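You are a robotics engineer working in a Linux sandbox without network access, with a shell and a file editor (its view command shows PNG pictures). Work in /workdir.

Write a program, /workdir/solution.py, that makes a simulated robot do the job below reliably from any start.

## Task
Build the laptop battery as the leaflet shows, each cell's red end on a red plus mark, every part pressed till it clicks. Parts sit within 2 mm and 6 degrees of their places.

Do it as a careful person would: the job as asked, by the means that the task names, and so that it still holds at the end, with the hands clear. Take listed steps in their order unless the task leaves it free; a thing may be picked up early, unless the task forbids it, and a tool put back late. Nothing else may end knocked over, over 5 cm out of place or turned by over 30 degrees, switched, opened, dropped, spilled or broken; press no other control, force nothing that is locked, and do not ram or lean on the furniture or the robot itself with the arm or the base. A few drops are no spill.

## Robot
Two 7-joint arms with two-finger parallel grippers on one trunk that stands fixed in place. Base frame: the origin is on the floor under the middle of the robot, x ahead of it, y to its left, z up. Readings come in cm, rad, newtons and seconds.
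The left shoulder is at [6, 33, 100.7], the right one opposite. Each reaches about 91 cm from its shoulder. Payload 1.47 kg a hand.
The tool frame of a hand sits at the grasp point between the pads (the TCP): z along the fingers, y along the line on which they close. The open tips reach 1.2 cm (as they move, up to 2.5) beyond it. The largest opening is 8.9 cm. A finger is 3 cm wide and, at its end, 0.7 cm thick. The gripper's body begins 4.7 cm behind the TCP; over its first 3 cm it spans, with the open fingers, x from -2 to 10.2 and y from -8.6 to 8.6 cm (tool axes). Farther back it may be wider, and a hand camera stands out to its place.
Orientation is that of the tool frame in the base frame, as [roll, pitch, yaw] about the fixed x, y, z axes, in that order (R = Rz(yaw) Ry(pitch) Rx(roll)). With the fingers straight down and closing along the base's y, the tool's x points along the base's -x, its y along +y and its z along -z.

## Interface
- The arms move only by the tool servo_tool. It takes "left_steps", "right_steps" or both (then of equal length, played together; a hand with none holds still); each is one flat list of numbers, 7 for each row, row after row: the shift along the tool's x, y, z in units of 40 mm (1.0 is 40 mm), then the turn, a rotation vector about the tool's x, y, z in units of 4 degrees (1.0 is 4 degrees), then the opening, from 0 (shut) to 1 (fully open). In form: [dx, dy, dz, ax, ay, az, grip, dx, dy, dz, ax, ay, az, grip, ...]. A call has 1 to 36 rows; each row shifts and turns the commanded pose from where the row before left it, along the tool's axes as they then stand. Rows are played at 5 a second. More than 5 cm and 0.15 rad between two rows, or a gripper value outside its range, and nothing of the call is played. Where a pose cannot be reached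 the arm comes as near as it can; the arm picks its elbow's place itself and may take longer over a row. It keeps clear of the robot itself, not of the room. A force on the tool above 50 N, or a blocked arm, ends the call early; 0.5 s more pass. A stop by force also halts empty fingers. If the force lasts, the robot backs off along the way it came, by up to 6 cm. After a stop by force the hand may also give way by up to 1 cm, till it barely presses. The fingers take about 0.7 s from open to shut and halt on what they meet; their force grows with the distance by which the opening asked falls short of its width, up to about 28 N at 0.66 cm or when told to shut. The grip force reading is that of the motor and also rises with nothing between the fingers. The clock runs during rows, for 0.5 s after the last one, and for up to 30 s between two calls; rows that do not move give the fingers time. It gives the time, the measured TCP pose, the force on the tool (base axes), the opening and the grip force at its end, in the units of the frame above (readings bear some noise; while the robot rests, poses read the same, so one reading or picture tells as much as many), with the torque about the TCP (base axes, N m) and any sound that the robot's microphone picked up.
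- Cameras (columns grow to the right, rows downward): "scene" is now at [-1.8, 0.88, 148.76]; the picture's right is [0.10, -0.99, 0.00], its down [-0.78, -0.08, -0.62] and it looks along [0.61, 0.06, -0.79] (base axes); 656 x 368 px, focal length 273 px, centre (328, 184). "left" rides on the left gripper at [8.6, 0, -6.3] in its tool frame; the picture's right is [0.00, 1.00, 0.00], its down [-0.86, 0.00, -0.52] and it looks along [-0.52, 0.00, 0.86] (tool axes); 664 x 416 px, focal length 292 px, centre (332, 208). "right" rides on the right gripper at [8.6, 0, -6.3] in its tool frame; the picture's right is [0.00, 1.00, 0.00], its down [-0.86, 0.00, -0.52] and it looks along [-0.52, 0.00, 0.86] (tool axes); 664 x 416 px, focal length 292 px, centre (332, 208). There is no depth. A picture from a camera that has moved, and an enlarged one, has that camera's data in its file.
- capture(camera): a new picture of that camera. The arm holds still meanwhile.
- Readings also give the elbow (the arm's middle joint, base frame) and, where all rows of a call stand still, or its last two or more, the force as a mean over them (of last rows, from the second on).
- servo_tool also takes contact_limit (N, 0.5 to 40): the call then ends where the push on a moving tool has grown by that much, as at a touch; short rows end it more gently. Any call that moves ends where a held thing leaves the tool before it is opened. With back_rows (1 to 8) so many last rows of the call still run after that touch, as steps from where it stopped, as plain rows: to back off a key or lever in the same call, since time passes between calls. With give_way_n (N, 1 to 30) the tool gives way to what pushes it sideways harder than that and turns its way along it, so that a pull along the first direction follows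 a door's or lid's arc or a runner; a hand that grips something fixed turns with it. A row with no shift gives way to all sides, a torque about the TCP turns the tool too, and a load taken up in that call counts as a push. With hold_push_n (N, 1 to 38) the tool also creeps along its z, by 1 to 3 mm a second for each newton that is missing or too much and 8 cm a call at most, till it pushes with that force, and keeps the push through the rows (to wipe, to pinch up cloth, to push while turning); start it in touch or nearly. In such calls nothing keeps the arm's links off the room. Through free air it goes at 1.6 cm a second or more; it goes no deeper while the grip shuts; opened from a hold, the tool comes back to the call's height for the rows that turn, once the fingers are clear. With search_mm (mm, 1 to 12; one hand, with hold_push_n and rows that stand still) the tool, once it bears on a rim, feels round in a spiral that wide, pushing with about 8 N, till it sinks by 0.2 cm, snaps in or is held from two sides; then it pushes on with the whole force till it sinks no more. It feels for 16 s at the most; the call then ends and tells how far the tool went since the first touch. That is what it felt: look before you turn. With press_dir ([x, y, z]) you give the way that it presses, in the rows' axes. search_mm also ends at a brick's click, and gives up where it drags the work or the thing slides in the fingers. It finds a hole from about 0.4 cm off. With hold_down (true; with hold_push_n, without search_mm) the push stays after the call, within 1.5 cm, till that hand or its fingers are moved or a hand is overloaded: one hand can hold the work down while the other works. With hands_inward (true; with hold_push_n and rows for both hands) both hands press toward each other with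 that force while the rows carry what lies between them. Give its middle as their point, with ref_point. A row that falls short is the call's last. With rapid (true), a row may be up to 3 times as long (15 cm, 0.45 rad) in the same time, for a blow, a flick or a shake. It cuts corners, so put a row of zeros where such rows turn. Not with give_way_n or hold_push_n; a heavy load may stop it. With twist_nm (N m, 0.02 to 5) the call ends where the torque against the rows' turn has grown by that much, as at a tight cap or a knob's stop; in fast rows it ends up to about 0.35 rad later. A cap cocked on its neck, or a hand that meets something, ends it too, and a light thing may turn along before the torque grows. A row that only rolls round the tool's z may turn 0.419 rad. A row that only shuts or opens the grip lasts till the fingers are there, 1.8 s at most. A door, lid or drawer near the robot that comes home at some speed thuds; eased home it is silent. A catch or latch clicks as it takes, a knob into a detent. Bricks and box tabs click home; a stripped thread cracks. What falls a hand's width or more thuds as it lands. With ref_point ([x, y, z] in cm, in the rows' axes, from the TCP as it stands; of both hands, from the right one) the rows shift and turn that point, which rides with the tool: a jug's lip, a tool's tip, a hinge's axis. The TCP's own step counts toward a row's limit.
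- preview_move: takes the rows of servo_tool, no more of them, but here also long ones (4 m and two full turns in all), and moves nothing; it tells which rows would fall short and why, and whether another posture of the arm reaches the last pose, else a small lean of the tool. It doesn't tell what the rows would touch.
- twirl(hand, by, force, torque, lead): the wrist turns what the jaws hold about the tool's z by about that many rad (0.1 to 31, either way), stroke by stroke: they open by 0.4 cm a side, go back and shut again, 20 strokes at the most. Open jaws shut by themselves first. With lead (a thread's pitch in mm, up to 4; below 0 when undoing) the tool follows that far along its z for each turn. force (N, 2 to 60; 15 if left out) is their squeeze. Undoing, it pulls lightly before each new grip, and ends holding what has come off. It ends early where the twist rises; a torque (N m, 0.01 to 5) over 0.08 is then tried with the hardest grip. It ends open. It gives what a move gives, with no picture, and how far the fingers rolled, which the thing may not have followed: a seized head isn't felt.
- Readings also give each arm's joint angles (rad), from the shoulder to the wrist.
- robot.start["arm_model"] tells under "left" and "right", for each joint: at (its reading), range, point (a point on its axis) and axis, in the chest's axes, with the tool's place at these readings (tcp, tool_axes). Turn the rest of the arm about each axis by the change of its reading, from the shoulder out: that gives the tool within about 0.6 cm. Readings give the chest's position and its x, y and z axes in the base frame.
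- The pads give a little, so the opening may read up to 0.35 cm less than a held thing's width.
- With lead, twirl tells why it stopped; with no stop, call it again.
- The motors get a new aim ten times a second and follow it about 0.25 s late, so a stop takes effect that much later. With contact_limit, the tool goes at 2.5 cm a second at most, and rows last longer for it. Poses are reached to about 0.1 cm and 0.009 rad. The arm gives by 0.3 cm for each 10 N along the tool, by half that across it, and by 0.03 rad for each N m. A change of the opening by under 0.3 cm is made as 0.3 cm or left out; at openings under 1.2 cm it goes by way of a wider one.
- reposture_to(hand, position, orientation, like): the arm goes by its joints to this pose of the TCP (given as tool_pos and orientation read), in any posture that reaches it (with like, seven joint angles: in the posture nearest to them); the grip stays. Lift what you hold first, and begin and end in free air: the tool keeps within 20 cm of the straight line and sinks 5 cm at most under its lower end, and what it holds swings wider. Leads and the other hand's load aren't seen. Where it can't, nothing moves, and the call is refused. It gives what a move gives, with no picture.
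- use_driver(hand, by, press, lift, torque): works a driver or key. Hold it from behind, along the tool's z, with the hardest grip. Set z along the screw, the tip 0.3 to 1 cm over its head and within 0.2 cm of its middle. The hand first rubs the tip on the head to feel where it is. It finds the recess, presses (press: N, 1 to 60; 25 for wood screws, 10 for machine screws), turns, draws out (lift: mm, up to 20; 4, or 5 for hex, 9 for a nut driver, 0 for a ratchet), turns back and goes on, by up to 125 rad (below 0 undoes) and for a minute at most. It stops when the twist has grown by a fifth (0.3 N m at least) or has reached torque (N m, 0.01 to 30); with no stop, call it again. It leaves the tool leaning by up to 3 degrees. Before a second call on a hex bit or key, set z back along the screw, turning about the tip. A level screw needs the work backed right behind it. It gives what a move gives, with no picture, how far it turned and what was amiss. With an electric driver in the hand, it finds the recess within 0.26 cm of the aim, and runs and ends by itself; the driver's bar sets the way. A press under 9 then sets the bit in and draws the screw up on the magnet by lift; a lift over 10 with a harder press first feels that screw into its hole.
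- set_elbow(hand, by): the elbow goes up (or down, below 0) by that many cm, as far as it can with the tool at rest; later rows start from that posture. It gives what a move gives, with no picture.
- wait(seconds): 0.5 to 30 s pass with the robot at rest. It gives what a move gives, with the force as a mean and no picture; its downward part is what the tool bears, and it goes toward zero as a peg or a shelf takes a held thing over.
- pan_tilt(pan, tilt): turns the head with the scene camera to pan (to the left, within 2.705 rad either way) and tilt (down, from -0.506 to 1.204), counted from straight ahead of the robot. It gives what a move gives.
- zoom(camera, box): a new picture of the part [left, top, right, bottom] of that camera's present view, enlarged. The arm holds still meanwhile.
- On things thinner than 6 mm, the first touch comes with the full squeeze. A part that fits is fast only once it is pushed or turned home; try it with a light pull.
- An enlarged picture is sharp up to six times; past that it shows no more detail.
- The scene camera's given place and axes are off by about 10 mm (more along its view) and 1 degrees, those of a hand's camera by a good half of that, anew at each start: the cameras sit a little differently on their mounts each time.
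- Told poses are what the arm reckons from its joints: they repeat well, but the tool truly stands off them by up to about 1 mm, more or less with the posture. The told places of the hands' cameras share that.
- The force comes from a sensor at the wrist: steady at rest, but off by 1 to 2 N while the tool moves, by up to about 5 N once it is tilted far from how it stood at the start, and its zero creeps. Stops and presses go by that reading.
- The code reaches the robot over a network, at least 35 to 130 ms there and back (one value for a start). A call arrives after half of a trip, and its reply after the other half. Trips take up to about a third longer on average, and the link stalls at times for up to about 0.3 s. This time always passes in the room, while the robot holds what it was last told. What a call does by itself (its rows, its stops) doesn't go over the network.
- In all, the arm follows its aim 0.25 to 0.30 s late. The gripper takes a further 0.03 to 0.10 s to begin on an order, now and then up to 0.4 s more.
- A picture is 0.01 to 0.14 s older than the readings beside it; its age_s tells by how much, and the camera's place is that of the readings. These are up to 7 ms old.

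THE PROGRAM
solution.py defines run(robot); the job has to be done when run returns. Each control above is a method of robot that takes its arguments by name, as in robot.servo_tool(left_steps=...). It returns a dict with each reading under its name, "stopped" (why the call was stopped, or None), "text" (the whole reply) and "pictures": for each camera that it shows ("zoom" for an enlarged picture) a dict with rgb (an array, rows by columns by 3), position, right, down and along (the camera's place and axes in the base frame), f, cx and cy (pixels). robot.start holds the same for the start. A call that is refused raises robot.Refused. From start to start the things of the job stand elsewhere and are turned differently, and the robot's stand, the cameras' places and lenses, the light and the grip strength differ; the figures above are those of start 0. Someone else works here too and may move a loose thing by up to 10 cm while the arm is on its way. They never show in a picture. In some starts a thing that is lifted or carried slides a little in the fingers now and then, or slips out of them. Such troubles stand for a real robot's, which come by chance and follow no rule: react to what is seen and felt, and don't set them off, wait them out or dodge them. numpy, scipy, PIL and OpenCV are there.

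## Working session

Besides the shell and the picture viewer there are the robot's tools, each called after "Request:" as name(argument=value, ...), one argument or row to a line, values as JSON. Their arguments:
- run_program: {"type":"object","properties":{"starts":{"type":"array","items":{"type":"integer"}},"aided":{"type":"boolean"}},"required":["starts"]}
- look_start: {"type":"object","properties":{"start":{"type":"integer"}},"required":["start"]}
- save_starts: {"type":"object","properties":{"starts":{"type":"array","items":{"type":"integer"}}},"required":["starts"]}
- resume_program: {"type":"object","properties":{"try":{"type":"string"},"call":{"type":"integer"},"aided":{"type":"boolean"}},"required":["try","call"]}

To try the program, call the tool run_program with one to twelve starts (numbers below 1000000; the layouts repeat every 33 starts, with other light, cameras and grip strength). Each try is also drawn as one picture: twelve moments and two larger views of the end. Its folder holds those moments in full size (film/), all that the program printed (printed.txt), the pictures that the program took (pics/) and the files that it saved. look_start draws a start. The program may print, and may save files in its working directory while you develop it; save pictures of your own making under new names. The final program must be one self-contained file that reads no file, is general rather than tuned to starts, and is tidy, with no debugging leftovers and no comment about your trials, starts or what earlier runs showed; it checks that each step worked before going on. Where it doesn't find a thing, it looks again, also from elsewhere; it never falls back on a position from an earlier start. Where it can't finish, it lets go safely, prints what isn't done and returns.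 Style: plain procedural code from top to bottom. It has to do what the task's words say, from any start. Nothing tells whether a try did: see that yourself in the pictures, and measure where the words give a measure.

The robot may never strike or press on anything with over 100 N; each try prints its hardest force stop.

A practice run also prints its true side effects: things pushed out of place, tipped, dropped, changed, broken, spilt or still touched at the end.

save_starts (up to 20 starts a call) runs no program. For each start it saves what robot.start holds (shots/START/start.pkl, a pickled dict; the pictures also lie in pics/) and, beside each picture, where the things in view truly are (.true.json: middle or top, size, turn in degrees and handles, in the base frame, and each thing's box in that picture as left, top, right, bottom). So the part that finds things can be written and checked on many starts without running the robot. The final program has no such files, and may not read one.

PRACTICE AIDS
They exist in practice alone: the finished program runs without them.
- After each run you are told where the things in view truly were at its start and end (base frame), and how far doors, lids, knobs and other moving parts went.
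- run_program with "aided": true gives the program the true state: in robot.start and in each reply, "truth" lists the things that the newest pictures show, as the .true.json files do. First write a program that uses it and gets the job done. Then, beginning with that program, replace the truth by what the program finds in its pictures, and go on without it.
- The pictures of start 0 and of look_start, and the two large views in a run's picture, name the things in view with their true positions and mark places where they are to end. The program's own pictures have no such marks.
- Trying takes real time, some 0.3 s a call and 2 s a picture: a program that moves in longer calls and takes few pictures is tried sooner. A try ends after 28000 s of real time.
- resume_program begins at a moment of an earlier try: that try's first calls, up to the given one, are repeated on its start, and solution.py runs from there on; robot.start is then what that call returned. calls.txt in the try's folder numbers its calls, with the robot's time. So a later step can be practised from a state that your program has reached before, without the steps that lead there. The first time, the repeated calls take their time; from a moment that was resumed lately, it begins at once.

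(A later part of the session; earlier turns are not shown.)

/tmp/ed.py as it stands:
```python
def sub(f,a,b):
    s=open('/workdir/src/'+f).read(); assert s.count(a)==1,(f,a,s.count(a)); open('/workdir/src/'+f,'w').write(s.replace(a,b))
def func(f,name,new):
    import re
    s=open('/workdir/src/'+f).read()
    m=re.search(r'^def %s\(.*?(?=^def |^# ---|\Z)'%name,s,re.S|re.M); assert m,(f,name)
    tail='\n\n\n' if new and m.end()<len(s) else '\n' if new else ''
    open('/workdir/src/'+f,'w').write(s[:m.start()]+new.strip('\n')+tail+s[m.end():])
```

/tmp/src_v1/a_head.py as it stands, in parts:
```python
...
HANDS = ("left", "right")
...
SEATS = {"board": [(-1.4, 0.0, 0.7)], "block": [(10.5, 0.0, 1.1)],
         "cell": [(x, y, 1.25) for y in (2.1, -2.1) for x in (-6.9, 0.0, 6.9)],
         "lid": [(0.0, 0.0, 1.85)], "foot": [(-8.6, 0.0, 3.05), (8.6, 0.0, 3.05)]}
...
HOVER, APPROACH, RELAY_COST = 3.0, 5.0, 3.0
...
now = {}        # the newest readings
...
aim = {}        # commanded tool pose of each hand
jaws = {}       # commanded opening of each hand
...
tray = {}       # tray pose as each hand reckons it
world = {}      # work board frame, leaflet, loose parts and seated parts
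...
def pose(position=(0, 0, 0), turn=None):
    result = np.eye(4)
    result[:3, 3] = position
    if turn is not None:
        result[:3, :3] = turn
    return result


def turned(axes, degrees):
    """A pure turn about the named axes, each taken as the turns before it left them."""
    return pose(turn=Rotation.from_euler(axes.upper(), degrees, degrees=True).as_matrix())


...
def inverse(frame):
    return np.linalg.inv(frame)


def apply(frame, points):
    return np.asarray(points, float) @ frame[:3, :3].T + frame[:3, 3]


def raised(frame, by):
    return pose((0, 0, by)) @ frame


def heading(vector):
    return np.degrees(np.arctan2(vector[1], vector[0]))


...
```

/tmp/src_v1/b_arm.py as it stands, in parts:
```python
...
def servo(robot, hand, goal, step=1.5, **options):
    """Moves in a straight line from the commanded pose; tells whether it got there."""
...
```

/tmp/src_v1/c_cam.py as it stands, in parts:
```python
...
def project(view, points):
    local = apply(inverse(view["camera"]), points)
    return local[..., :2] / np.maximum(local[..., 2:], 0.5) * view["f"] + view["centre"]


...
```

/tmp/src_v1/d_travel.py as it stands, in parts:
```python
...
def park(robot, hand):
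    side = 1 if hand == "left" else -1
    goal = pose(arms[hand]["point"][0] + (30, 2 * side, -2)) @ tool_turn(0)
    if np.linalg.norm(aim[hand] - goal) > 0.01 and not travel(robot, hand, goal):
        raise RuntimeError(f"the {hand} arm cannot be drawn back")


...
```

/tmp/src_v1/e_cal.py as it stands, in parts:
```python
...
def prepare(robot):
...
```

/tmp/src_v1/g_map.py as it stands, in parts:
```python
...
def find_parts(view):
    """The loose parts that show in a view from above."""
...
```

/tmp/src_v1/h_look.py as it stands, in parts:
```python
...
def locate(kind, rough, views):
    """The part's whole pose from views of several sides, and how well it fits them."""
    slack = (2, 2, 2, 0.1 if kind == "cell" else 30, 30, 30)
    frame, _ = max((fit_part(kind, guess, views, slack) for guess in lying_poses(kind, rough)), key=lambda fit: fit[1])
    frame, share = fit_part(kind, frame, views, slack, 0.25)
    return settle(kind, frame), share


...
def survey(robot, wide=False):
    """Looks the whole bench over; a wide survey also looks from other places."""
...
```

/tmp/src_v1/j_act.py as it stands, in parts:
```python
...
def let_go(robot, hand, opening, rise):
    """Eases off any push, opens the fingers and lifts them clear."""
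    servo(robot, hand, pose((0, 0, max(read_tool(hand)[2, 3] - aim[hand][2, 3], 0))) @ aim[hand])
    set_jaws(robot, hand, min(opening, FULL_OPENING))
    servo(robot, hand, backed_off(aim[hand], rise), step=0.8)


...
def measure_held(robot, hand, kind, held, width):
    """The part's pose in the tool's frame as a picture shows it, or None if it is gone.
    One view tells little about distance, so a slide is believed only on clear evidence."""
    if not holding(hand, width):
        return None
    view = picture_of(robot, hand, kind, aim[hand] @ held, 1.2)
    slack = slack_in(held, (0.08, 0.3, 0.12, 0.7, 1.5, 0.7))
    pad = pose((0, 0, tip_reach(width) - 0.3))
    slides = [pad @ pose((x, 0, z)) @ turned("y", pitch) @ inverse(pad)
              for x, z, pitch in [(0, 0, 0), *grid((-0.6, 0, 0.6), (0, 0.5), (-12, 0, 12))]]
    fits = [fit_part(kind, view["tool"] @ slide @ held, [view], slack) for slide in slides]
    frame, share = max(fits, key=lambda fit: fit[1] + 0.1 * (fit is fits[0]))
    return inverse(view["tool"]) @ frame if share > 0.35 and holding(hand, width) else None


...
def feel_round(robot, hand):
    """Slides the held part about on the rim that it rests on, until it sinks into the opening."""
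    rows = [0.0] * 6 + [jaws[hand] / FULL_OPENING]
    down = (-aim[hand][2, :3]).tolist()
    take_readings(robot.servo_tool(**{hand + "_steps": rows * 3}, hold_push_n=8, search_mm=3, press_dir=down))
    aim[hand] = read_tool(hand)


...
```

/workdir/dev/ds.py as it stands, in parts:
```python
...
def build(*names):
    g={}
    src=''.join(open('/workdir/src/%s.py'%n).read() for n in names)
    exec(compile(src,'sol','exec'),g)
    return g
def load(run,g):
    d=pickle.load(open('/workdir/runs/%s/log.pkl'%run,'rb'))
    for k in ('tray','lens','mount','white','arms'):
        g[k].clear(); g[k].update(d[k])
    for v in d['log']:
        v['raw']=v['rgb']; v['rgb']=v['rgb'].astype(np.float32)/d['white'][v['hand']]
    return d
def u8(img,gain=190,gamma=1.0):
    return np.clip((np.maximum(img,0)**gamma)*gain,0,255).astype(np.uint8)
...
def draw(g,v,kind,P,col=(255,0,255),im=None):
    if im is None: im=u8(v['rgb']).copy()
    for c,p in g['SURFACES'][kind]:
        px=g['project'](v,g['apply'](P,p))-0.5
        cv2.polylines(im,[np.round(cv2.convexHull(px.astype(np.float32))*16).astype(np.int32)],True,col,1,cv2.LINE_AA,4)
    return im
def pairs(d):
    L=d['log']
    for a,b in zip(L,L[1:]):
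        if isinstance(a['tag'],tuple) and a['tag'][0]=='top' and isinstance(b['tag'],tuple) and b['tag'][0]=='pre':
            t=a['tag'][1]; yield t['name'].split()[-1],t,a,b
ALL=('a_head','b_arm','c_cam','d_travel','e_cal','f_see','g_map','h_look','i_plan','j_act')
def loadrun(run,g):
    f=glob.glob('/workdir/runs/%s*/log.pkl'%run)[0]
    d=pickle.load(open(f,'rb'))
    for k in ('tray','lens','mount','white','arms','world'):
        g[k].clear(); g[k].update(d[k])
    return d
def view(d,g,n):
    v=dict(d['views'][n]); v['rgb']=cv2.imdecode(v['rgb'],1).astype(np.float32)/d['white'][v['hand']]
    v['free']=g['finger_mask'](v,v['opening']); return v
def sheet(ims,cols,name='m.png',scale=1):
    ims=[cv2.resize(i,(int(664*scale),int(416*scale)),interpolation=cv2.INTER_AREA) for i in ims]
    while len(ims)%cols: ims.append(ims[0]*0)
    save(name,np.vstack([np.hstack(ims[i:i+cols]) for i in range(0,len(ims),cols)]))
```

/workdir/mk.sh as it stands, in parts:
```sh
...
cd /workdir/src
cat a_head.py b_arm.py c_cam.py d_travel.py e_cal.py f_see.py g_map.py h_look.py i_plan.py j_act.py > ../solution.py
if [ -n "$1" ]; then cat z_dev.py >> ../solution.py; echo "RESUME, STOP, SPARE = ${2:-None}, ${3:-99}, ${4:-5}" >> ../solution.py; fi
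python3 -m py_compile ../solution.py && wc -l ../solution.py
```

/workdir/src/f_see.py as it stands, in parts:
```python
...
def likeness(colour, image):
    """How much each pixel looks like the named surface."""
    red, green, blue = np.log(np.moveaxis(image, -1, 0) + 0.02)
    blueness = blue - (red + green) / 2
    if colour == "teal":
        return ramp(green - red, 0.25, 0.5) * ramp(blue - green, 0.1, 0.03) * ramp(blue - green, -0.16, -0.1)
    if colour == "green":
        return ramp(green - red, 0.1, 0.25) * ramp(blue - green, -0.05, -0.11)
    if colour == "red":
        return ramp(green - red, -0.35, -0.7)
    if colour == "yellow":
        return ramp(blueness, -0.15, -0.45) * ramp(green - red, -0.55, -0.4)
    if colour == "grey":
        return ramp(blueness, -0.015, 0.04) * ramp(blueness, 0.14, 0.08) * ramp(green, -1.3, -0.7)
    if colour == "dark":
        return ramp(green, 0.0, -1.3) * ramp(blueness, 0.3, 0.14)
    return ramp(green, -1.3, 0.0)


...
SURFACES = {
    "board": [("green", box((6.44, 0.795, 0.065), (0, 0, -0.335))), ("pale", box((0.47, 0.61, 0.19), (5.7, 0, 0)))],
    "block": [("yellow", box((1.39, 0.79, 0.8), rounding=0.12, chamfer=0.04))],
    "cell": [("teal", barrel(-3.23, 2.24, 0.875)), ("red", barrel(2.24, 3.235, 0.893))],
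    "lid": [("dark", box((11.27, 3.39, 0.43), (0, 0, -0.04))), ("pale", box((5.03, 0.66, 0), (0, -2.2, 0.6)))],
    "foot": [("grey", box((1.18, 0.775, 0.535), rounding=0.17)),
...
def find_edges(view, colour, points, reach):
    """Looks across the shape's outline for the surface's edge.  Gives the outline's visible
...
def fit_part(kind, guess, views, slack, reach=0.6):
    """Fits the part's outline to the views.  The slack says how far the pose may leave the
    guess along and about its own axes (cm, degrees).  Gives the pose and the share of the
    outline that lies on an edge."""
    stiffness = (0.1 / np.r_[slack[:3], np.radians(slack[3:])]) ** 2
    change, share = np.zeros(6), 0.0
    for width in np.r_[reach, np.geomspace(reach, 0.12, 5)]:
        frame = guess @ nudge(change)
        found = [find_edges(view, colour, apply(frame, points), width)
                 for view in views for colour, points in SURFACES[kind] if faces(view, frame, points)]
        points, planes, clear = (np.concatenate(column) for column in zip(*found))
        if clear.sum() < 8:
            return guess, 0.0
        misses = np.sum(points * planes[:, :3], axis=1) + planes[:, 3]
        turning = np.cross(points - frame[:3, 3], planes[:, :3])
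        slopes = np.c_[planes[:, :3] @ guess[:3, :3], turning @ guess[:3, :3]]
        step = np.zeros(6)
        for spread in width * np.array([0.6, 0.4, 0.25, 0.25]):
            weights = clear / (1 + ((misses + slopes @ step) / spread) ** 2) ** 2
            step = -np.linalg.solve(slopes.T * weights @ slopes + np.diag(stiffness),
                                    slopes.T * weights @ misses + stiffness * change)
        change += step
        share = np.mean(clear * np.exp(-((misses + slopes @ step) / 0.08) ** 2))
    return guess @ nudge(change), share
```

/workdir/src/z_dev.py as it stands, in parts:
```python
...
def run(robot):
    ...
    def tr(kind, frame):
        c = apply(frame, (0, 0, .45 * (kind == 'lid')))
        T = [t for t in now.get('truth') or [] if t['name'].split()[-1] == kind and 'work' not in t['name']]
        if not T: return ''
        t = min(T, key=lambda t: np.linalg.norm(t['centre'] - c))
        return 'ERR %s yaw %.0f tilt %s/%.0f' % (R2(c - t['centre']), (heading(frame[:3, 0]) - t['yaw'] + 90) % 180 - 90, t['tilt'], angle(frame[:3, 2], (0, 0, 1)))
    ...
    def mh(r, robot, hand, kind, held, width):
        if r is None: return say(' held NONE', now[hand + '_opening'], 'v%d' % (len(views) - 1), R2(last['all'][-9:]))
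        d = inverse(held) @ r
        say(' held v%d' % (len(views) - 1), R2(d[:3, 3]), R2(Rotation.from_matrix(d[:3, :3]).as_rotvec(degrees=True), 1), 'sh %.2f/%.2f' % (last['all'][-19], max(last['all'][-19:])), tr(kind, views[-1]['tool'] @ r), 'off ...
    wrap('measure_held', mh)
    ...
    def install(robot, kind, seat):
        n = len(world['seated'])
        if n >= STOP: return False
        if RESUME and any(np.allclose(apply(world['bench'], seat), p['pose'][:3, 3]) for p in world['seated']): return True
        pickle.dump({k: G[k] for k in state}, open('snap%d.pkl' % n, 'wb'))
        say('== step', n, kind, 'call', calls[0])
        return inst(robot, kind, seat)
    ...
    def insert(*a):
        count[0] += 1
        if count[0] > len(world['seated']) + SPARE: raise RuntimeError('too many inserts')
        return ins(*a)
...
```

```bash
cd /workdir; sed -i 's/    if colour == "grey":\n        # Shaded/X/' src/f_see.py; python3 - <<'E'
import sys; sys.path.insert(0,'/tmp')
from ed import *
sub('f_see.py','''    if colour == "grey":
        # Shaded''','''    if colour == "grey" and reach < 0.3:
        # Shaded''')
E
python3 /tmp/foot.py foot 015; cat > /tmp/f2.py <<'E'
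import sys; sys.path.insert(0,'/workdir/dev')
from ds import *
g=build(*ALL); globals().update({k:v for k,v in g.items() if not k.startswith('__')})
d=load('010_start17',g); ims=[]
for k,t,a,b in pairs(d):
    if k=='foot' and t['tilt']:
        world.update(bench=tray[a['hand']],leaflet=np.full(960,99.),loose=[],seated=[])
        p=min([p for p in find_parts(a) if p['kind']==k],key=lambda p:np.linalg.norm(p['pose'][:3,3]-t['centre']))
        F,s=locate(k,p['pose'],[a,b]); print(t,p['pose'][:3,3],heading(p['pose'][:3,0]))
        ims+=[draw(g,v,k,F) for v in (a,b)]
d=loadrun('015',g)
for n in (86,87,105,114):
    v=view(d,g,n); t=min([t for t in v['truth'] if 'foot' in t['name']],key=lambda t:-t['centre'][2])
    G=pose(t['centre'])@turned('z',t['yaw'])
    F,s=fit_part('foot',G,[v],(0.08, 0.15, 0.12, 0.7, 1.5, 0.7)); print(n,F[:3,3]-G[:3,3],s,t['tilt'])
    im=u8(v['rgb'],250,.5).copy(); draw(g,v,'foot',F,im=im)
    for c,P in SURFACES['foot'][:2]:
        pts,pl,cl=find_edges(v,c,apply(F,P),0.12)
        for p,c in zip(project(v,pts),cl): cv2.circle(im,(int(p[0]),int(p[1])),2,(int(255*(1-c)),int(255*c),0),-1)
    ims.append(im)
sheet(ims,3,scale=.75)
E
python3 /tmp/f2.py
```

```text
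start5     tilt   0 sh 0.92 other 0.81 d [-0.02  0.1  -0.02] tilt 0.3 dyaw -0.2 2.1s
start5     tilt   0 sh 0.93 other 0.80 d [ 0.03 -0.01 -0.1 ] tilt 0.4 dyaw 0.5 2.0s
start0     tilt   0 sh 0.88 other 0.67 d [ 0.01 -0.01 -0.01] tilt 0.9 dyaw 0.3 2.0s
start0     tilt   0 sh 0.91 other 0.79 d [ 0.09  0.03 -0.11] tilt 0.2 dyaw 0.6 2.1s
start2     tilt   0 sh 0.94 other 0.82 d [0.   0.03 0.04] tilt 0.1 dyaw 0.4 2.1s
start2     tilt   0 sh 0.92 other 0.78 d [-0.03 -0.11 -0.06] tilt 0.7 dyaw 0.3 2.0s
start6     tilt   0 sh 0.93 other 0.74 d [-0.09  0.05  0.01] tilt 0.6 dyaw -0.5 1.9s
start6     tilt   0 sh 0.94 other 0.79 d [-0.02  0.03 -0.02] tilt 1.0 dyaw -0.2 1.6s
start7     tilt  32 sh 0.93 other 0.64 d [ 0.08 -0.04 -0.1 ] tilt 31.2 dyaw 0.1 1.5s
start7     tilt   0 sh 0.91 other 0.81 d [-0.07  0.09 -0.17] tilt 1.3 dyaw -0.1 1.5s
start8     tilt   0 sh 0.96 other 0.82 d [0.02 0.08 0.25] tilt 0.4 dyaw 0.0 1.5s
start8     tilt   0 sh 0.91 other 0.78 d [-0.09  0.08 -0.01] tilt 0.3 dyaw 0.6 1.5s
start13    tilt   0 sh 0.93 other 0.73 d [0.   0.02 0.09] tilt 0.4 dyaw -0.3 1.5s
start13    tilt   0 sh 0.96 other 0.82 d [-0.08  0.25  0.01] tilt 1.1 dyaw 0.2 1.7s
start17    tilt  28 sh 0.91 other 0.80 d [ 0.06 -0.03 -0.02] tilt 27.7 dyaw 1.1 1.5s
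start17    tilt   0 sh 0.92 other 0.82 d [-0.07  0.02  0.03] tilt 0.1 dyaw -0.4 2.1s
015 v81    tilt   0 sh 0.91 other 0.70 d [ 0.09  0.   -0.12] tilt 0.4 dyaw 0.4 3.7s
015 v90    tilt   0 sh 0.90 other 0.66 d [-0.02 -0.01 -0.01] tilt 1.4 dyaw 0.9 2.5s
015 v95    tilt   0 sh 0.90 other 0.68 d [ 0.01  0.05 -0.07] tilt 0.5 dyaw 0.2 2.3s
015 v100   tilt   0 sh 0.88 other 0.72 d [ 0.01 -0.01  0.05] tilt 2.4 dyaw 0.6 2.3s
015 v109   tilt   0 sh 0.91 other 0.67 d [ 0.   -0.02  0.02] tilt 0.4 dyaw -0.7 2.3s
{'name': 'grey battery foot', 'centre': [37.4, -8.0, 75.1], 'size': [2.4, 1.6, 1.1], 'yaw': -9.0, 'tilt': 28, 'foot_top_z': [74.0, 76.2]} [37.58646595 -8.08535664 74.56428106] -8.116658812846316
86 [ 0.01071609  0.04785787 -0.13235387] 0.9820290866394383 1
87 [ 0.00405204  0.04915809 -0.05765126] 0.25627100536083397 11
105 [-0.00587006  0.00081034  0.0139422 ] 0.9893674800069173 1
114 [-0.00432585  0.01967837 -0.05420884] 0.9376734990346047 2
```

View /workdir/pics/m.png

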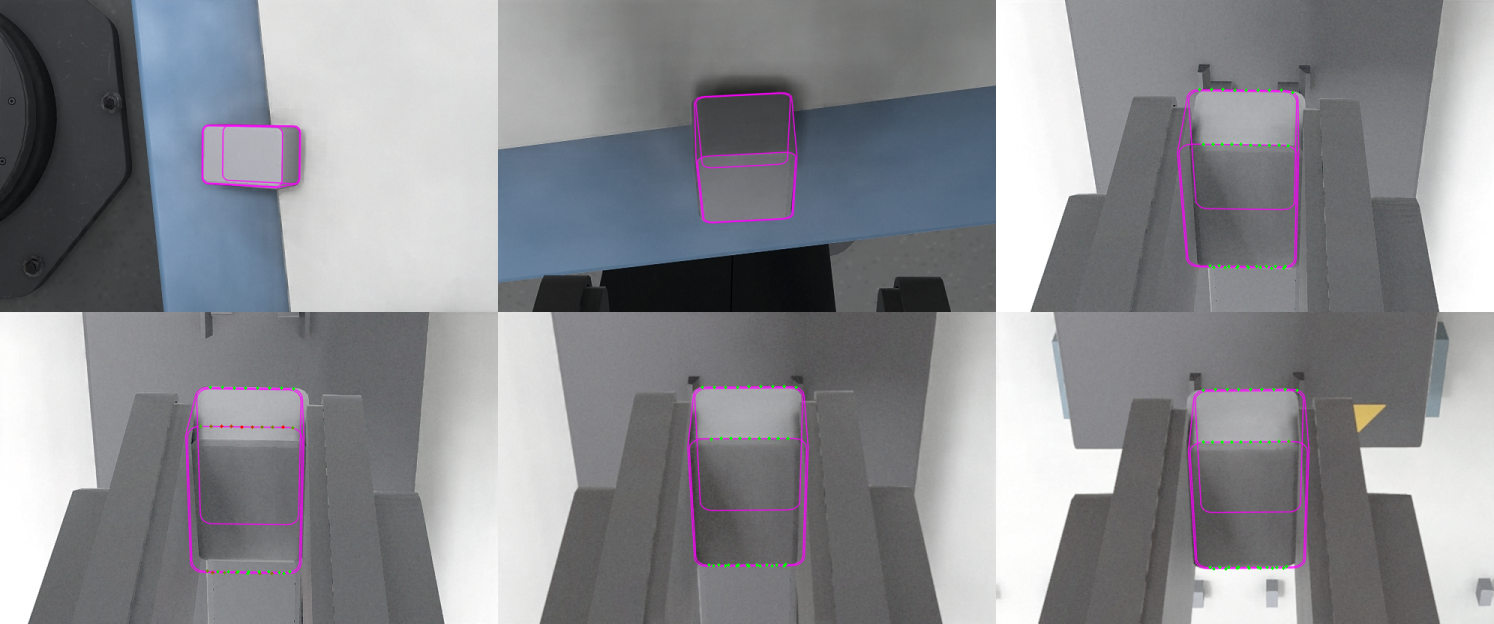

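```bash
cd /workdir; cat > /tmp/e5.py <<'E'
from ed import *
sub('f_see.py','''        if clear.sum() < 8:
            return guess, 0.0
''','''        if clear.sum() < 8:
            share = 0.0
            continue
''')
sub('j_act.py','(0.08, 0.3, 0.12, 0.7, 1.5, 0.7)','(0.08, 0.15, 0.12, 0.7, 1.5, 0.7)')
sub('j_act.py','''    return inverse(view["tool"]) @ frame if share''','''    commanded = pose(aim[hand][:3, 3], view["tool"][:3, :3])
    return inverse(commanded) @ frame if share''')
sub('j_act.py','''"""The part's pose in the tool's frame as a picture shows it, or None if it is gone.''','''"""The part's pose relative to the commanded tool as a picture shows it, or None if it is gone.''')
sub('j_act.py','search_mm=3','search_mm=4')
sub('z_dev.py',"tr(kind, views[-1]['tool'] @ r)","tr(kind, pose(aim[hand][:3, 3], views[-1]['tool'][:3, :3]) @ r)")
func('j_act.py','run','''
def stand_clear(robot):
    """Lays down whatever a hand still holds and draws both arms back."""
    for hand in HANDS:
        try:
            if jaws[hand] == 0 and now[hand + "_opening"] > 0.5:
                servo(robot, hand, raised(aim[hand], -20), step=0.5, contact_limit=3.5)
                let_go(robot, hand, now[hand + "_opening"] + 0.6, APPROACH)
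            park(robot, hand)
        except (RuntimeError, robot.Refused) as trouble:
            print("Stopped:", trouble)


def run(robot):
    steps = [(kind, seat) for kind in SEATS for seat in SEATS[kind]]
    try:
        prepare(robot)
        survey(robot)
        while steps and install(robot, *steps[0]):
            steps.pop(0)
    except (RuntimeError, robot.Refused) as trouble:
        print("Stopped:", trouble)
    stand_clear(robot)
    print("Not done: " + ", ".join(kind for kind, _ in steps) if steps else "The battery is built.")
''')
E
cd /tmp; python3 e5.py; cd /workdir; ./mk.sh dev None 99 10
```

```text
1447 ../solution.py
```

Request:
run_program(
  starts=[5,6,7,8],
  aided=true,
)

```text
start 5: the program ran to its end; ended at 1165 s after 819 calls; force stops 0; side effects: none; picture: runs/016_start5/film.png
truly, at the start (base frame, cm): control board middle [57.0, -1.0, 75.9], turned -90.0 degrees; yellow contact block middle [46.3, -18.7, 74.8], turned -96.0 degrees; battery cell middle [53.5, 18.6, 75.7], turned 109.0 degrees; battery cell middle [54.4, -29.2, 75.7], turned -161.0 degrees; battery cell middle [51.3, 3.5, 75.7], turned -38.0 degrees; battery cell middle [50.9, -12.0, 75.7], turned -82.0 degrees; battery cell middle [75.9, 28.9, 75.7], turned -101.0 degrees; battery cell middle [73.9, -20.9, 75.7], turned 138.0 degrees; battery lid middle [76.7, -3.0, 75.9], turned -90.0 degrees; grey battery foot middle [58.0, 28.9, 75.3], turned -164.0 degrees; grey battery foot middle [70.6, -32.7, 75.3], turned -131.0 degrees; battery work board middle [64.5, -3.0, 74.7], turned -90.0 degrees; battery shell middle [66.5, -3.0, 75.6], turned -90.0 degrees
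truly, at the end (base frame, cm): yellow contact block middle [66.5, -13.4, 75.9], turned -90.0 degrees; battery lid middle [66.5, -2.9, 77.1], turned -90.0 degrees; grey battery foot middle [66.4, 5.7, 77.8], turned -90.0 degrees; grey battery foot middle [66.5, -11.5, 77.8], turned -90.0 degrees
] v98 ERR [-0.03, 0.04, 0.08] yaw 0 tilt 8/0 sh 0.62
[ 940]   feel True over seat 0.56 [-0.1, 0.6, 0.3]
[ 946]   press clicked [[0.0, -1.0, 6.0], [-0.0, -1.0, 6.0], [0.0, -1.0, 6.0]]
[ 958]  check v99 True [-0.06, 0.02, 0.14] [-0.0, 0.2, 0.0] sh 0.69 ERR [-0.01, 0.03, 0.05] yaw -0 tilt 18/0
[ 958] == step 8 lid call 671
[ 972] examine right lid [76.7, -2.9, 75.4] v103 ERR [-0.01, 0.1, 0.01] yaw -0 tilt 0/1 sh 0.90
[ 972]  plan right w2.0 gap0.6 lean10 roll-7 tip[3.69, 0.0, 0.99]
[ 991]  pick ok sh 0.94 shift [0.01, -0.04, 0.01] open 2.05 None
[ 993]  held v104 [-0.12, -0.16, 0.01] [-0.1, -0.1, -0.3] sh 0.48/0.48 ERR [0.01, 0.09, 0.07] yaw -0 tilt 7/0 off [-0.02, 0.11, -0.02]
[ 999]   feel True over seat 0.78 [0.7, 0.8, 0.2]
[1004]   round ['the right tool went since the first touch: [-0.33, -0.09, -0.14]'] [1.9, 1.6, 0.0]
[1017]   press clicked [[-3.0, -1.0, 20.0], [-4.0, -1.0, 22.0], [-2.0, 0.0, 22.0]]
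[1022]  insert in
[1031]  check v106 True [-0.04, -0.01, 0.05] [0.6, 0.1, 0.3] sh 0.86 ERR [-0.05, 0.11, 0.01] yaw 0 tilt 0/1
[1031] == step 9 foot call 721
[1048] examine left foot [58.0, 28.8, 75.3] v111 ERR [0.05, -0.01, -0.1] yaw -0 tilt 0/1 sh 0.90
[1048]  plan left w1.6 gap0.6 lean1 roll1 tip[-0.0, -0.0, -0.12]
[1064]  pick ok sh 0.92 shift [0.03, -0.04, 0.0] open 1.55 None
[1067]  held v112 [-0.05, -0.09, 0.08] [0.0, -0.8, 0.0] sh 0.96/0.96 ERR [0.03, 0.03, -0.17] yaw -0 tilt 0/1 off [0.09, -0.0, 0.02]
[1073]   feel True over seat 0.06 [-0.2, 0.6, 0.3]
[1082]   press clicked [[-4.0, 2.0, 15.0], [-3.0, 2.0, 17.0], [-4.0, 3.0, 18.0]]
[1086]  insert in
[1096]  check v114 True [-0.01, -0.11, 0.02] [0.2, 0.1, 0.1] sh 0.90 ERR [0.03, -0.01, -0.03] yaw 0 tilt 0/0
[1096] == step 10 foot call 770
[1112] examine right foot [70.6, -32.6, 75.3] v119 ERR [0.02, 0.09, -0.04] yaw -0 tilt 0/0 sh 0.93
[1112]  plan right w1.6 gap0.6 lean0 roll0 tip[-0.0, -0.0, -0.12]
[1129]  pick ok sh 0.93 shift [-0.01, 0.01, 0.0] open 1.55 None
[1131]  held v120 [-0.0, 0.0, 0.06] [0.0, -0.2, 0.0] sh 0.94/0.94 ERR [-0.04, 0.07, -0.13] yaw -0 tilt 1/0 off [-0.0, 0.02, -0.01]
[1137]   feel True over seat 0.01 [-0.1, 0.1, 0.6]
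[1146]   press clicked [[-3.0, -2.0, 14.0], [-2.0, -1.0, 16.0], [-3.0, -2.0, 16.0]]
[1150]  insert in
[1161]  check v122 True [-0.05, 0.04, -0.11] [0.6, 0.1, -0.2] sh 0.86 ERR [0.01, 0.02, -0.1] yaw -0 tilt 0/1
The battery is built.
real 1965 s, cpu 103 {'reposture_to': [148.0, 585.0], 'servo_tool': [533.0, 1143.0], 'capture': [38.0, 39.0], 'zoom': [100.0, 99.0]}

start 6: the program ran to its end; ended at 880 s after 608 calls; force stops 0; side effects: none; picture: runs/016_start6/film.png
truly, at the start (base frame, cm): control board middle [52.0, -1.0, 75.9], turned -90.0 degrees; yellow contact block middle [46.2, -8.4, 75.6], turned -107.0 degrees; battery cell middle [80.5, 20.3, 74.9], turned 97.0 degrees; battery cell middle [69.7, -26.8, 75.7], turned 6.0 degrees; battery cell middle [46.8, 0.7, 75.7], turned -92.0 degrees; battery cell middle [46.0, -14.5, 75.7], turned 44.0 degrees; battery cell middle [52.7, 29.5, 75.7], turned 135.0 degrees; battery cell middle [53.4, -27.4, 75.7], turned 95.0 degrees; battery lid middle [71.7, -3.0, 75.9], turned -90.0 degrees; grey battery foot middle [55.1, 9.3, 75.3], turned 175.0 degrees; grey battery foot middle [55.6, -8.8, 75.3], turned -70.0 degrees; battery work board middle [59.5, -3.0, 74.7], turned -90.0 degrees; battery shell middle [61.5, -3.0, 75.6], turned -90.0 degrees
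truly, at the end (base frame, cm): yellow contact block middle [61.5, -13.5, 75.9], turned -90.0 degrees; battery lid middle [61.5, -3.0, 77.1], turned -90.0 degrees; grey battery foot middle [61.5, 5.6, 77.8], turned 90.0 degrees; grey battery foot middle [61.4, -11.6, 77.8], turned -91.0 degrees
3]   feel True over seat 0.53 [0.8, 0.1, 0.0]
[ 636]  insert in
[ 642]   feel True over seat 0.55 [-0.1, -0.3, 1.2]
[ 648]   press clicked [[-0.0, -0.0, 6.0], [-0.0, -0.0, 6.0], [0.0, -0.0, 6.0]]
[ 660]  check v64 True [0.0, -0.02, 0.05] [0.0, 0.3, -0.2] sh 0.71 ERR [-0.09, 0.04, 0.06] yaw -0 tilt 76/0
[ 660] == step 8 lid call 465
[ 674] examine right lid [71.7, -3.0, 75.4] v68 ERR [-0.07, 0.1, -0.01] yaw 0 tilt 0/1 sh 0.89
[ 674]  plan right w2.0 gap0.6 lean7 roll-1 tip[-0.02, -0.0, 0.96]
[ 691]  pick ok sh 0.93 shift [0.03, 0.05, 0.0] open 2.01 None
[ 694]  held v69 [-0.07, 0.0, -0.09] [-0.1, -0.1, 0.1] sh 0.92/0.92 ERR [-0.08, 0.11, 0.07] yaw 0 tilt 1/0 off [0.01, 0.08, -0.05]
[ 698]   feel True over seat 0.69 [-0.2, -0.2, 0.5]
[ 716]   round ['the right tool went since the first touch: [0.01, 0.06, -0.13]'] [0.4, -4.4, 9.1]
[ 726]   press clicked [[-4.0, -3.0, 23.0], [-3.0, -2.0, 23.0], [-3.0, -2.0, 24.0]]
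[ 730]  insert in
[ 740]  check v71 True [-0.04, 0.0, -0.02] [1.1, -0.0, -0.3] sh 0.82 ERR [-0.09, 0.08, -0.06] yaw -0 tilt 0/1
[ 740] == step 9 foot call 511
[ 756] examine left foot [55.1, 9.3, 75.3] v76 ERR [0.03, 0.01, -0.02] yaw -1 tilt 0/1 sh 0.88
[ 756]  plan left w1.6 gap0.6 lean1 roll1 tip[0.0, -0.0, -0.12]
[ 771]  pick ok sh 0.90 shift [0.01, -0.03, 0.0] open 1.56 None
[ 774]  held v77 [0.06, 0.07, 0.09] [0.0, -0.1, 0.0] sh 0.79/0.79 ERR [0.07, -0.05, -0.09] yaw 0 tilt 2/0 off [0.07, -0.09, 0.02]
[ 780]   feel True over seat 0.08 [0.6, 0.0, 1.0]
[ 789]   press clicked [[-2.0, 2.0, 14.0], [-3.0, 2.0, 16.0], [-2.0, 1.0, 16.0]]
[ 793]  insert in
[ 804]  check v79 True [-0.06, -0.02, -0.06] [0.5, 0.1, 0.3] sh 0.85 ERR [-0.03, -0.03, -0.03] yaw 0 tilt 0/1
[ 804] == step 10 foot call 559
[ 821] examine right foot [55.6, -8.7, 75.3] v84 ERR [-0.06, 0.07, 0.03] yaw -0 tilt 0/0 sh 0.93
[ 821]  plan right w2.4 gap0.3 lean0 roll0 tip[0.0, -0.5, -0.12]
[ 842]  pick ok sh 0.95 shift [-0.05, -0.01, -0.0] open 2.35 None
[ 844]  held v85 [-0.08, 0.01, -0.0] [-0.2, 0.1, -0.1] sh 0.84/0.84 ERR [-0.08, 0.03, 0.0] yaw 1 tilt 0/0 off [-0.02, 0.09, -0.05]
[ 850]   feel True over seat 0.09 [0.2, -0.7, 1.0]
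[ 859]   press clicked [[-3.0, -1.0, 14.0], [-4.0, -1.0, 16.0], [-4.0, -2.0, 17.0]]
[ 862]  insert in
[ 875]  check v87 True [0.02, -0.1, -0.02] [0.0, 0.2, -0.5] sh 0.91 ERR [-0.07, 0.03, -0.02] yaw 1 tilt 0/0
The battery is built.
real 1575 s, cpu 63 {'reposture_to': [108.0, 473.0], 'servo_tool': [397.0, 938.0], 'capture': [17.0, 18.0], 'zoom': [86.0, 85.0]}

start 7: the program ran to its end; ended at 920 s after 657 calls; force stops 0; side effects: none; picture: runs/016_start7/film.png
truly, at the start (base frame, cm): control board middle [57.0, -1.0, 75.9], turned -90.0 degrees; yellow contact block middle [66.5, -18.7, 75.6], turned 17.0 degrees; battery cell middle [51.5, 11.7, 75.7], turned -126.0 degrees; battery cell middle [73.4, -19.6, 75.7], turned -175.0 degrees; battery cell middle [76.3, 27.8, 75.7], turned -80.0 degrees; battery cell middle [73.1, -30.0, 75.7], turned 42.0 degrees; battery cell middle [63.0, 15.0, 75.7], turned 41.0 degrees; battery cell middle [58.5, -30.6, 75.7], turned 103.0 degrees; battery lid middle [76.7, -3.0, 75.9], turned -90.0 degrees; grey battery foot middle [76.1, 12.1, 75.3], turned 131.0 degrees; grey battery foot middle [47.5, -15.1, 75.2], turned 118.0 degrees; battery work board middle [64.5, -3.0, 74.7], turned -90.0 degrees; battery shell middle [66.5, -3.0, 75.6], turned -90.0 degrees
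truly, at the end (base frame, cm): yellow contact block middle [66.5, -13.5, 75.9], turned -90.0 degrees; battery lid middle [66.5, -3.0, 77.1], turned -90.0 degrees; grey battery foot middle [66.5, -11.6, 77.8], turned 90.0 degrees
0.8, -0.2]
[ 655]  insert in
[ 676] SURVEY False fo li ce fo 
[ 688] examine right cell [64.8, -9.5, 76.0] v75 ERR [0.07, -0.07, 0.07] yaw 0 tilt 8/1 sh 0.65
[ 696]   feel True over seat 0.54 [-0.1, -0.1, 0.1]
[ 702]   press clicked [[-1.0, -1.0, 7.0], [-0.0, -1.0, 5.0], [-0.0, -1.0, 6.0]]
[ 714]  check v76 True [-0.06, -0.04, 0.26] [0.0, 0.2, 0.1] sh 0.70 ERR [-0.0, -0.07, 0.16] yaw 0 tilt 14/0
[ 714] == step 8 lid call 505
[ 728] examine right lid [76.8, -3.0, 75.4] v80 ERR [0.03, -0.02, 0.01] yaw 0 tilt 0/1 sh 0.88
[ 728]  plan right w2.0 gap0.6 lean28 roll1 tip[3.92, -0.0, 1.52]
[ 742]  pick ok sh 0.95 shift [-0.02, 0.0, 0.01] open 1.99 None
[ 744]  held v81 [0.05, 0.01, -0.11] [-0.3, -0.1, -0.1] sh 0.97/0.97 ERR [0.03, -0.07, 0.05] yaw 0 tilt 1/0 off [0.02, -0.07, -0.03]
[ 750]   feel True over seat 0.19 [-1.5, 0.3, 0.9]
[ 765]   press clicked [[-3.0, -1.0, 22.0], [-3.0, -1.0, 24.0], [-2.0, -0.0, 23.0]]
[ 769]  insert in
[ 781]  check v83 True [-0.01, -0.05, 0.09] [0.7, 0.1, 0.0] sh 0.87 ERR [-0.01, -0.01, 0.04] yaw 0 tilt 0/1
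[ 781] == step 9 foot call 556
[ 794] examine right foot [47.6, -15.0, 75.3] v88 ERR [0.05, -0.07, 0.02] yaw 0 tilt 30/30 sh 0.92
[ 794]  plan left w1.6 gap0.6 lean27 roll26 tip[0.01, 0.0, 0.08]
[ 815]  pick ok sh 0.94 shift [-0.25, 0.18, -0.03] open 1.56 None
[ 823]  held v89 [-0.01, -0.09, 0.01] [0.0, 0.6, -0.0] sh 0.72/0.72 ERR [-0.1, 0.32, -0.02] yaw 0 tilt 3/1 off [-0.09, 0.05, -0.04]
[ 828]   feel True over seat 0.23 [-1.1, 2.1, 0.9]
[ 838]   press clicked [[-1.0, 2.0, 13.0], [-2.0, 2.0, 15.0], [-2.0, 2.0, 15.0]]
[ 842]  insert in
[ 852]  check v91 True [0.01, -0.04, -0.08] [0.4, 0.1, 0.0] sh 0.87 ERR [-0.16, 0.1, -0.11] yaw 0 tilt 0/0
[ 852] == step 10 foot call 605
[ 865] examine left foot [76.2, 12.1, 75.3] v96 ERR [-0.09, 0.1, -0.12] yaw -0 tilt 0/0 sh 0.90
[ 865]  plan left w1.6 gap0.6 lean14 roll-0 tip[-0.07, 0.0, 0.27]
[ 881]  pick ok sh 0.94 shift [0.01, 0.02, 0.0] open 1.56 None
[ 883]  held v97 [0.1, -0.12, -0.13] [0.0, -0.2, 0.0] sh 0.60/0.60 ERR [-0.03, 0.12, -0.16] yaw 0 tilt 1/0 off [-0.15, -0.02, -0.03]
[ 889]   feel True over seat 0.03 [-0.8, 0.7, 0.8]
[ 901]   press clicked [[-2.0, 1.0, 16.0], [-3.0, 2.0, 17.0], [-2.0, 2.0, 17.0]]
[ 905]  insert in
[ 916]  check v99 True [-0.0, -0.03, -0.1] [0.8, -0.4, -0.1] sh 0.82 ERR [-0.13, 0.11, -0.13] yaw -0 tilt 0/1
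The battery is built.
real 1581 s, cpu 78 {'reposture_to': [120.0, 507.0], 'servo_tool': [422.0, 886.0], 'capture': [27.0, 27.0], 'zoom': [88.0, 87.0]}

start 8: the program ran to its end; ended at 817 s after 589 calls; force stops 0; side effects: none; picture: runs/016_start8/film.png
truly, at the start (base frame, cm): control board middle [52.0, -1.0, 75.9], turned -90.0 degrees; yellow contact block middle [42.3, -11.6, 75.4], turned -156.0 degrees; battery cell middle [47.8, 2.2, 75.7], turned 94.0 degrees; battery cell middle [45.4, -21.0, 75.7], turned -176.0 degrees; battery cell middle [68.2, 22.6, 75.7], turned 40.0 degrees; battery cell middle [61.1, -30.4, 75.7], turned -174.0 degrees; battery cell middle [55.5, 25.6, 75.7], turned 31.0 degrees; battery cell middle [48.2, -25.3, 75.7], turned -1.0 degrees; battery lid middle [71.3, -9.7, 75.9], turned 81.0 degrees; grey battery foot middle [73.4, 5.7, 75.3], turned 160.0 degrees; grey battery foot middle [73.1, -30.2, 75.3], turned 105.0 degrees; battery work board middle [59.5, -3.0, 74.7], turned -90.0 degrees; battery shell middle [61.5, -3.0, 75.6], turned -90.0 degrees
truly, at the end (base frame, cm): yellow contact block middle [61.5, -13.5, 75.9], turned -90.0 degrees; battery lid middle [61.5, -3.0, 77.1], turned -90.0 degrees; grey battery foot middle [61.5, -11.6, 77.8], turned 90.0 degrees; grey battery foot middle [61.5, 5.6, 77.8], turned 90.0 degrees
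0.03, -0.01] [-0.0, -0.2, 0.0] sh 0.61/0.61 ERR [-0.09, 0.02, -0.14] yaw 0 tilt 9/0 off [-0.04, -0.0, -0.04]
[ 592]   feel True over seat 0.51 [0.1, 0.2, 0.7]
[ 595]  insert in
[ 601]   feel True over seat 0.57 [-0.1, 0.1, 0.7]
[ 608]   press clicked [[0.0, -0.0, 6.0], [0.0, 0.0, 6.0], [-1.0, 0.0, 6.0]]
[ 622]  check v60 True [-0.02, -0.04, 0.1] [0.0, -0.1, 0.1] sh 0.70 ERR [-0.11, 0.07, 0.07] yaw 0 tilt 3/0
[ 622] == step 8 lid call 442
[ 637] examine right lid [71.2, -9.5, 75.6] v64 ERR [-0.01, -0.01, 0.14] yaw -0 tilt 0/2 sh 0.94
[ 637]  plan right w2.0 gap0.6 lean2 roll2 tip[0.0, 0.0, 0.76]
[ 650]  pick ok sh 0.92 shift [0.06, 0.04, 0.0] open 2.0 None
[ 655]  held v65 [0.05, 0.05, 0.04] [0.1, 0.0, -0.1] sh 0.96/0.96 ERR [-0.04, -0.0, 0.15] yaw -0 tilt 2/0 off [0.04, -0.03, -0.01]
[ 662]   feel True over seat 0.18 [0.5, 0.9, 0.2]
[ 674]   press clicked [[-3.0, -1.0, 19.0], [-4.0, -2.0, 21.0], [-4.0, -2.0, 22.0]]
[ 678]  insert in
[ 688]  check v67 True [0.0, -0.05, 0.1] [0.7, 0.1, 0.1] sh 0.86 ERR [-0.04, -0.05, 0.21] yaw 0 tilt 0/1
[ 688] == step 9 foot call 491
[ 700] examine right foot [73.1, -30.2, 75.5] v72 ERR [0.06, -0.05, 0.17] yaw -0 tilt 0/1 sh 0.76
[ 700]  plan right w1.6 gap0.6 lean1 roll1 tip[0.0, 0.0, -0.12]
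[ 715]  pick ok sh 0.93 shift [-0.08, 0.0, 0.0] open 1.57 None
[ 718]  held v73 [-0.05, 0.02, 0.07] [0.0, -0.3, 0.0] sh 0.96/0.96 ERR [0.05, -0.09, 0.13] yaw -0 tilt 2/0 off [0.02, -0.01, -0.04]
[ 724]   feel True over seat 0.08 [-0.4, 0.3, 0.7]
[ 734]   press clicked [[-2.0, -2.0, 14.0], [-3.0, -2.0, 15.0], [-4.0, -2.0, 17.0]]
[ 738]  insert in
[ 748]  check v75 True [-0.0, -0.1, 0.08] [0.3, 0.1, 0.2] sh 0.88 ERR [-0.07, -0.04, 0.24] yaw 0 tilt 0/0
[ 748] == step 10 foot call 539
[ 764] examine left foot [73.4, 5.7, 75.5] v80 ERR [-0.06, 0.04, -0.1] yaw 1 tilt 0/1 sh 0.91
[ 764]  plan left w1.6 gap0.6 lean8 roll0 tip[-0.51, 0.0, 0.08]
[ 780]  pick ok sh 0.91 shift [0.02, -0.01, 0.0] open 1.51 None
[ 782]  held v81 [-0.01, -0.06, -0.11] [0.0, -0.3, 0.0] sh 0.85/0.85 ERR [-0.02, 0.06, -0.24] yaw -0 tilt 1/0 off [-0.07, 0.04, -0.06]
[ 788]   feel True over seat -0.06 [-0.5, -0.3, 0.8]
[ 798]   press clicked [[-3.0, 2.0, 14.0], [-4.0, 2.0, 15.0], [-3.0, 3.0, 16.0]]
[ 802]  insert in
[ 813]  check v83 True [-0.03, -0.04, -0.08] [0.7, 0.8, 0.6] sh 0.81 ERR [-0.1, 0.07, -0.11] yaw 1 tilt 0/1
The battery is built.
real 1460 s, cpu 58 {'reposture_to': [101.0, 423.0], 'servo_tool': [389.0, 890.0], 'capture': [16.0, 15.0], 'zoom': [83.0, 76.0]}
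```

```bash
cd /workdir; ls runs; wc -l src/*; for d in runs/016_*; do echo == $d; grep -nE "FAILED|SILENT|LOST|SET DOWN|STOPPED|NONE|NO PLAN|False|SURVEY|round" $d/printed.txt | cut -c1-200; done
```

```text
001_start0
003_start0
004_start0
005_start0
006_start0
007_start0
008_start0
009_start5
010_start0
010_start13
010_start17
010_start2
010_start6
010_start7
010_start8
011_start0
012_start0
013_start0
014_start0
015_start0
016_start5
016_start6
016_start7
016_start8
  120 src/a_head.py
  116 src/b_arm.py
   86 src/c_cam.py
   53 src/collect.py
   89 src/d_travel.py
  143 src/e_cal.py
  141 src/f_see.py
  130 src/g_map.py
  106 src/h_look.py
  154 src/i_plan.py
  264 src/j_act.py
   97 src/z_dev.py
   36 src/z_exp.py
 1535 total
== runs/016_start5
2:[ 108] SURVEY False ce ce fo li ce bo ce ce ce bl fo 
16:[ 208]  insert SET DOWN
22:[ 252]   round ['the right tool went since the first touch: [-0.16, -0.36, -0.89]'] [0.3, -0.4, 0.1]
25:[ 285]   press SILENT [[-4.0, -1.0, 35.0], [-2.0, -1.0, 35.0], [-5.0, -2.0, 39.0]]
26:[ 308] SURVEY False ce ce fo li ce ce ce ce bl fo 
32:[ 361]   round ['the right tool went since the first touch: [-0.07, -0.28, -0.93]'] [0.5, -0.3, -0.1]
35:[ 394]   press SILENT [[-5.0, -2.0, 34.0], [-4.0, -1.0, 35.0], [-5.0, -2.0, 37.0]]
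36:[ 416] SURVEY False ce ce fo li ce ce ce ce bl fo 
54:[ 566]  pick FAILED sh 0.86 shift [-0.0, 0.0, -0.0] open 2.99 None
55:[ 574] examine right cell [54.4, -29.0, 75.7] v54 FAILED sh 0.93
56:[ 595] SURVEY False ce ce fo li ce ce ce fo 
103:[ 919] SURVEY False fo li ce fo 
114:[1004]   round ['the right tool went since the first touch: [-0.33, -0.09, -0.14]'] [1.9, 1.6, 0.0]
== runs/016_start6
2:[ 107] SURVEY False ce ce fo li ce bo ce ce ce bl fo fo 
68:[ 534]   round ['the right tool went since the first touch: [0.03, 0.06, -0.21]'] [0.6, 0.2, 0.7]
77:[ 600]  insert SET DOWN
93:[ 716]   round ['the right tool went since the first touch: [0.01, 0.06, -0.13]'] [0.4, -4.4, 9.1]
== runs/016_start7
2:[ 106] SURVEY False ce ce ce bl li ce fo bo ce ce fo 
35:[ 321]  pick FAILED sh 0.00 shift [0.0, 0.0, 0.0] open 3.04 None
36:[ 325] examine right cell [58.6, -30.6, 75.7] v31 FAILED sh 0.38
37:[ 347] SURVEY False ce ce ce li ce fo ce fo 
84:[ 676] SURVEY False fo li ce fo 
== runs/016_start8
2:[ 103] SURVEY False fo ce ce ce li ce fo bo ce ce bl 
9:[ 143]   round ['the right tool went since the first touch: [-0.31, -0.01, -0.8]'] [0.1, -0.2, 2.4]
19:[ 209]   round ['the right tool went since the first touch: [-0.28, -0.47, -0.9]'] [-0.1, -0.7, 1.9]
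```

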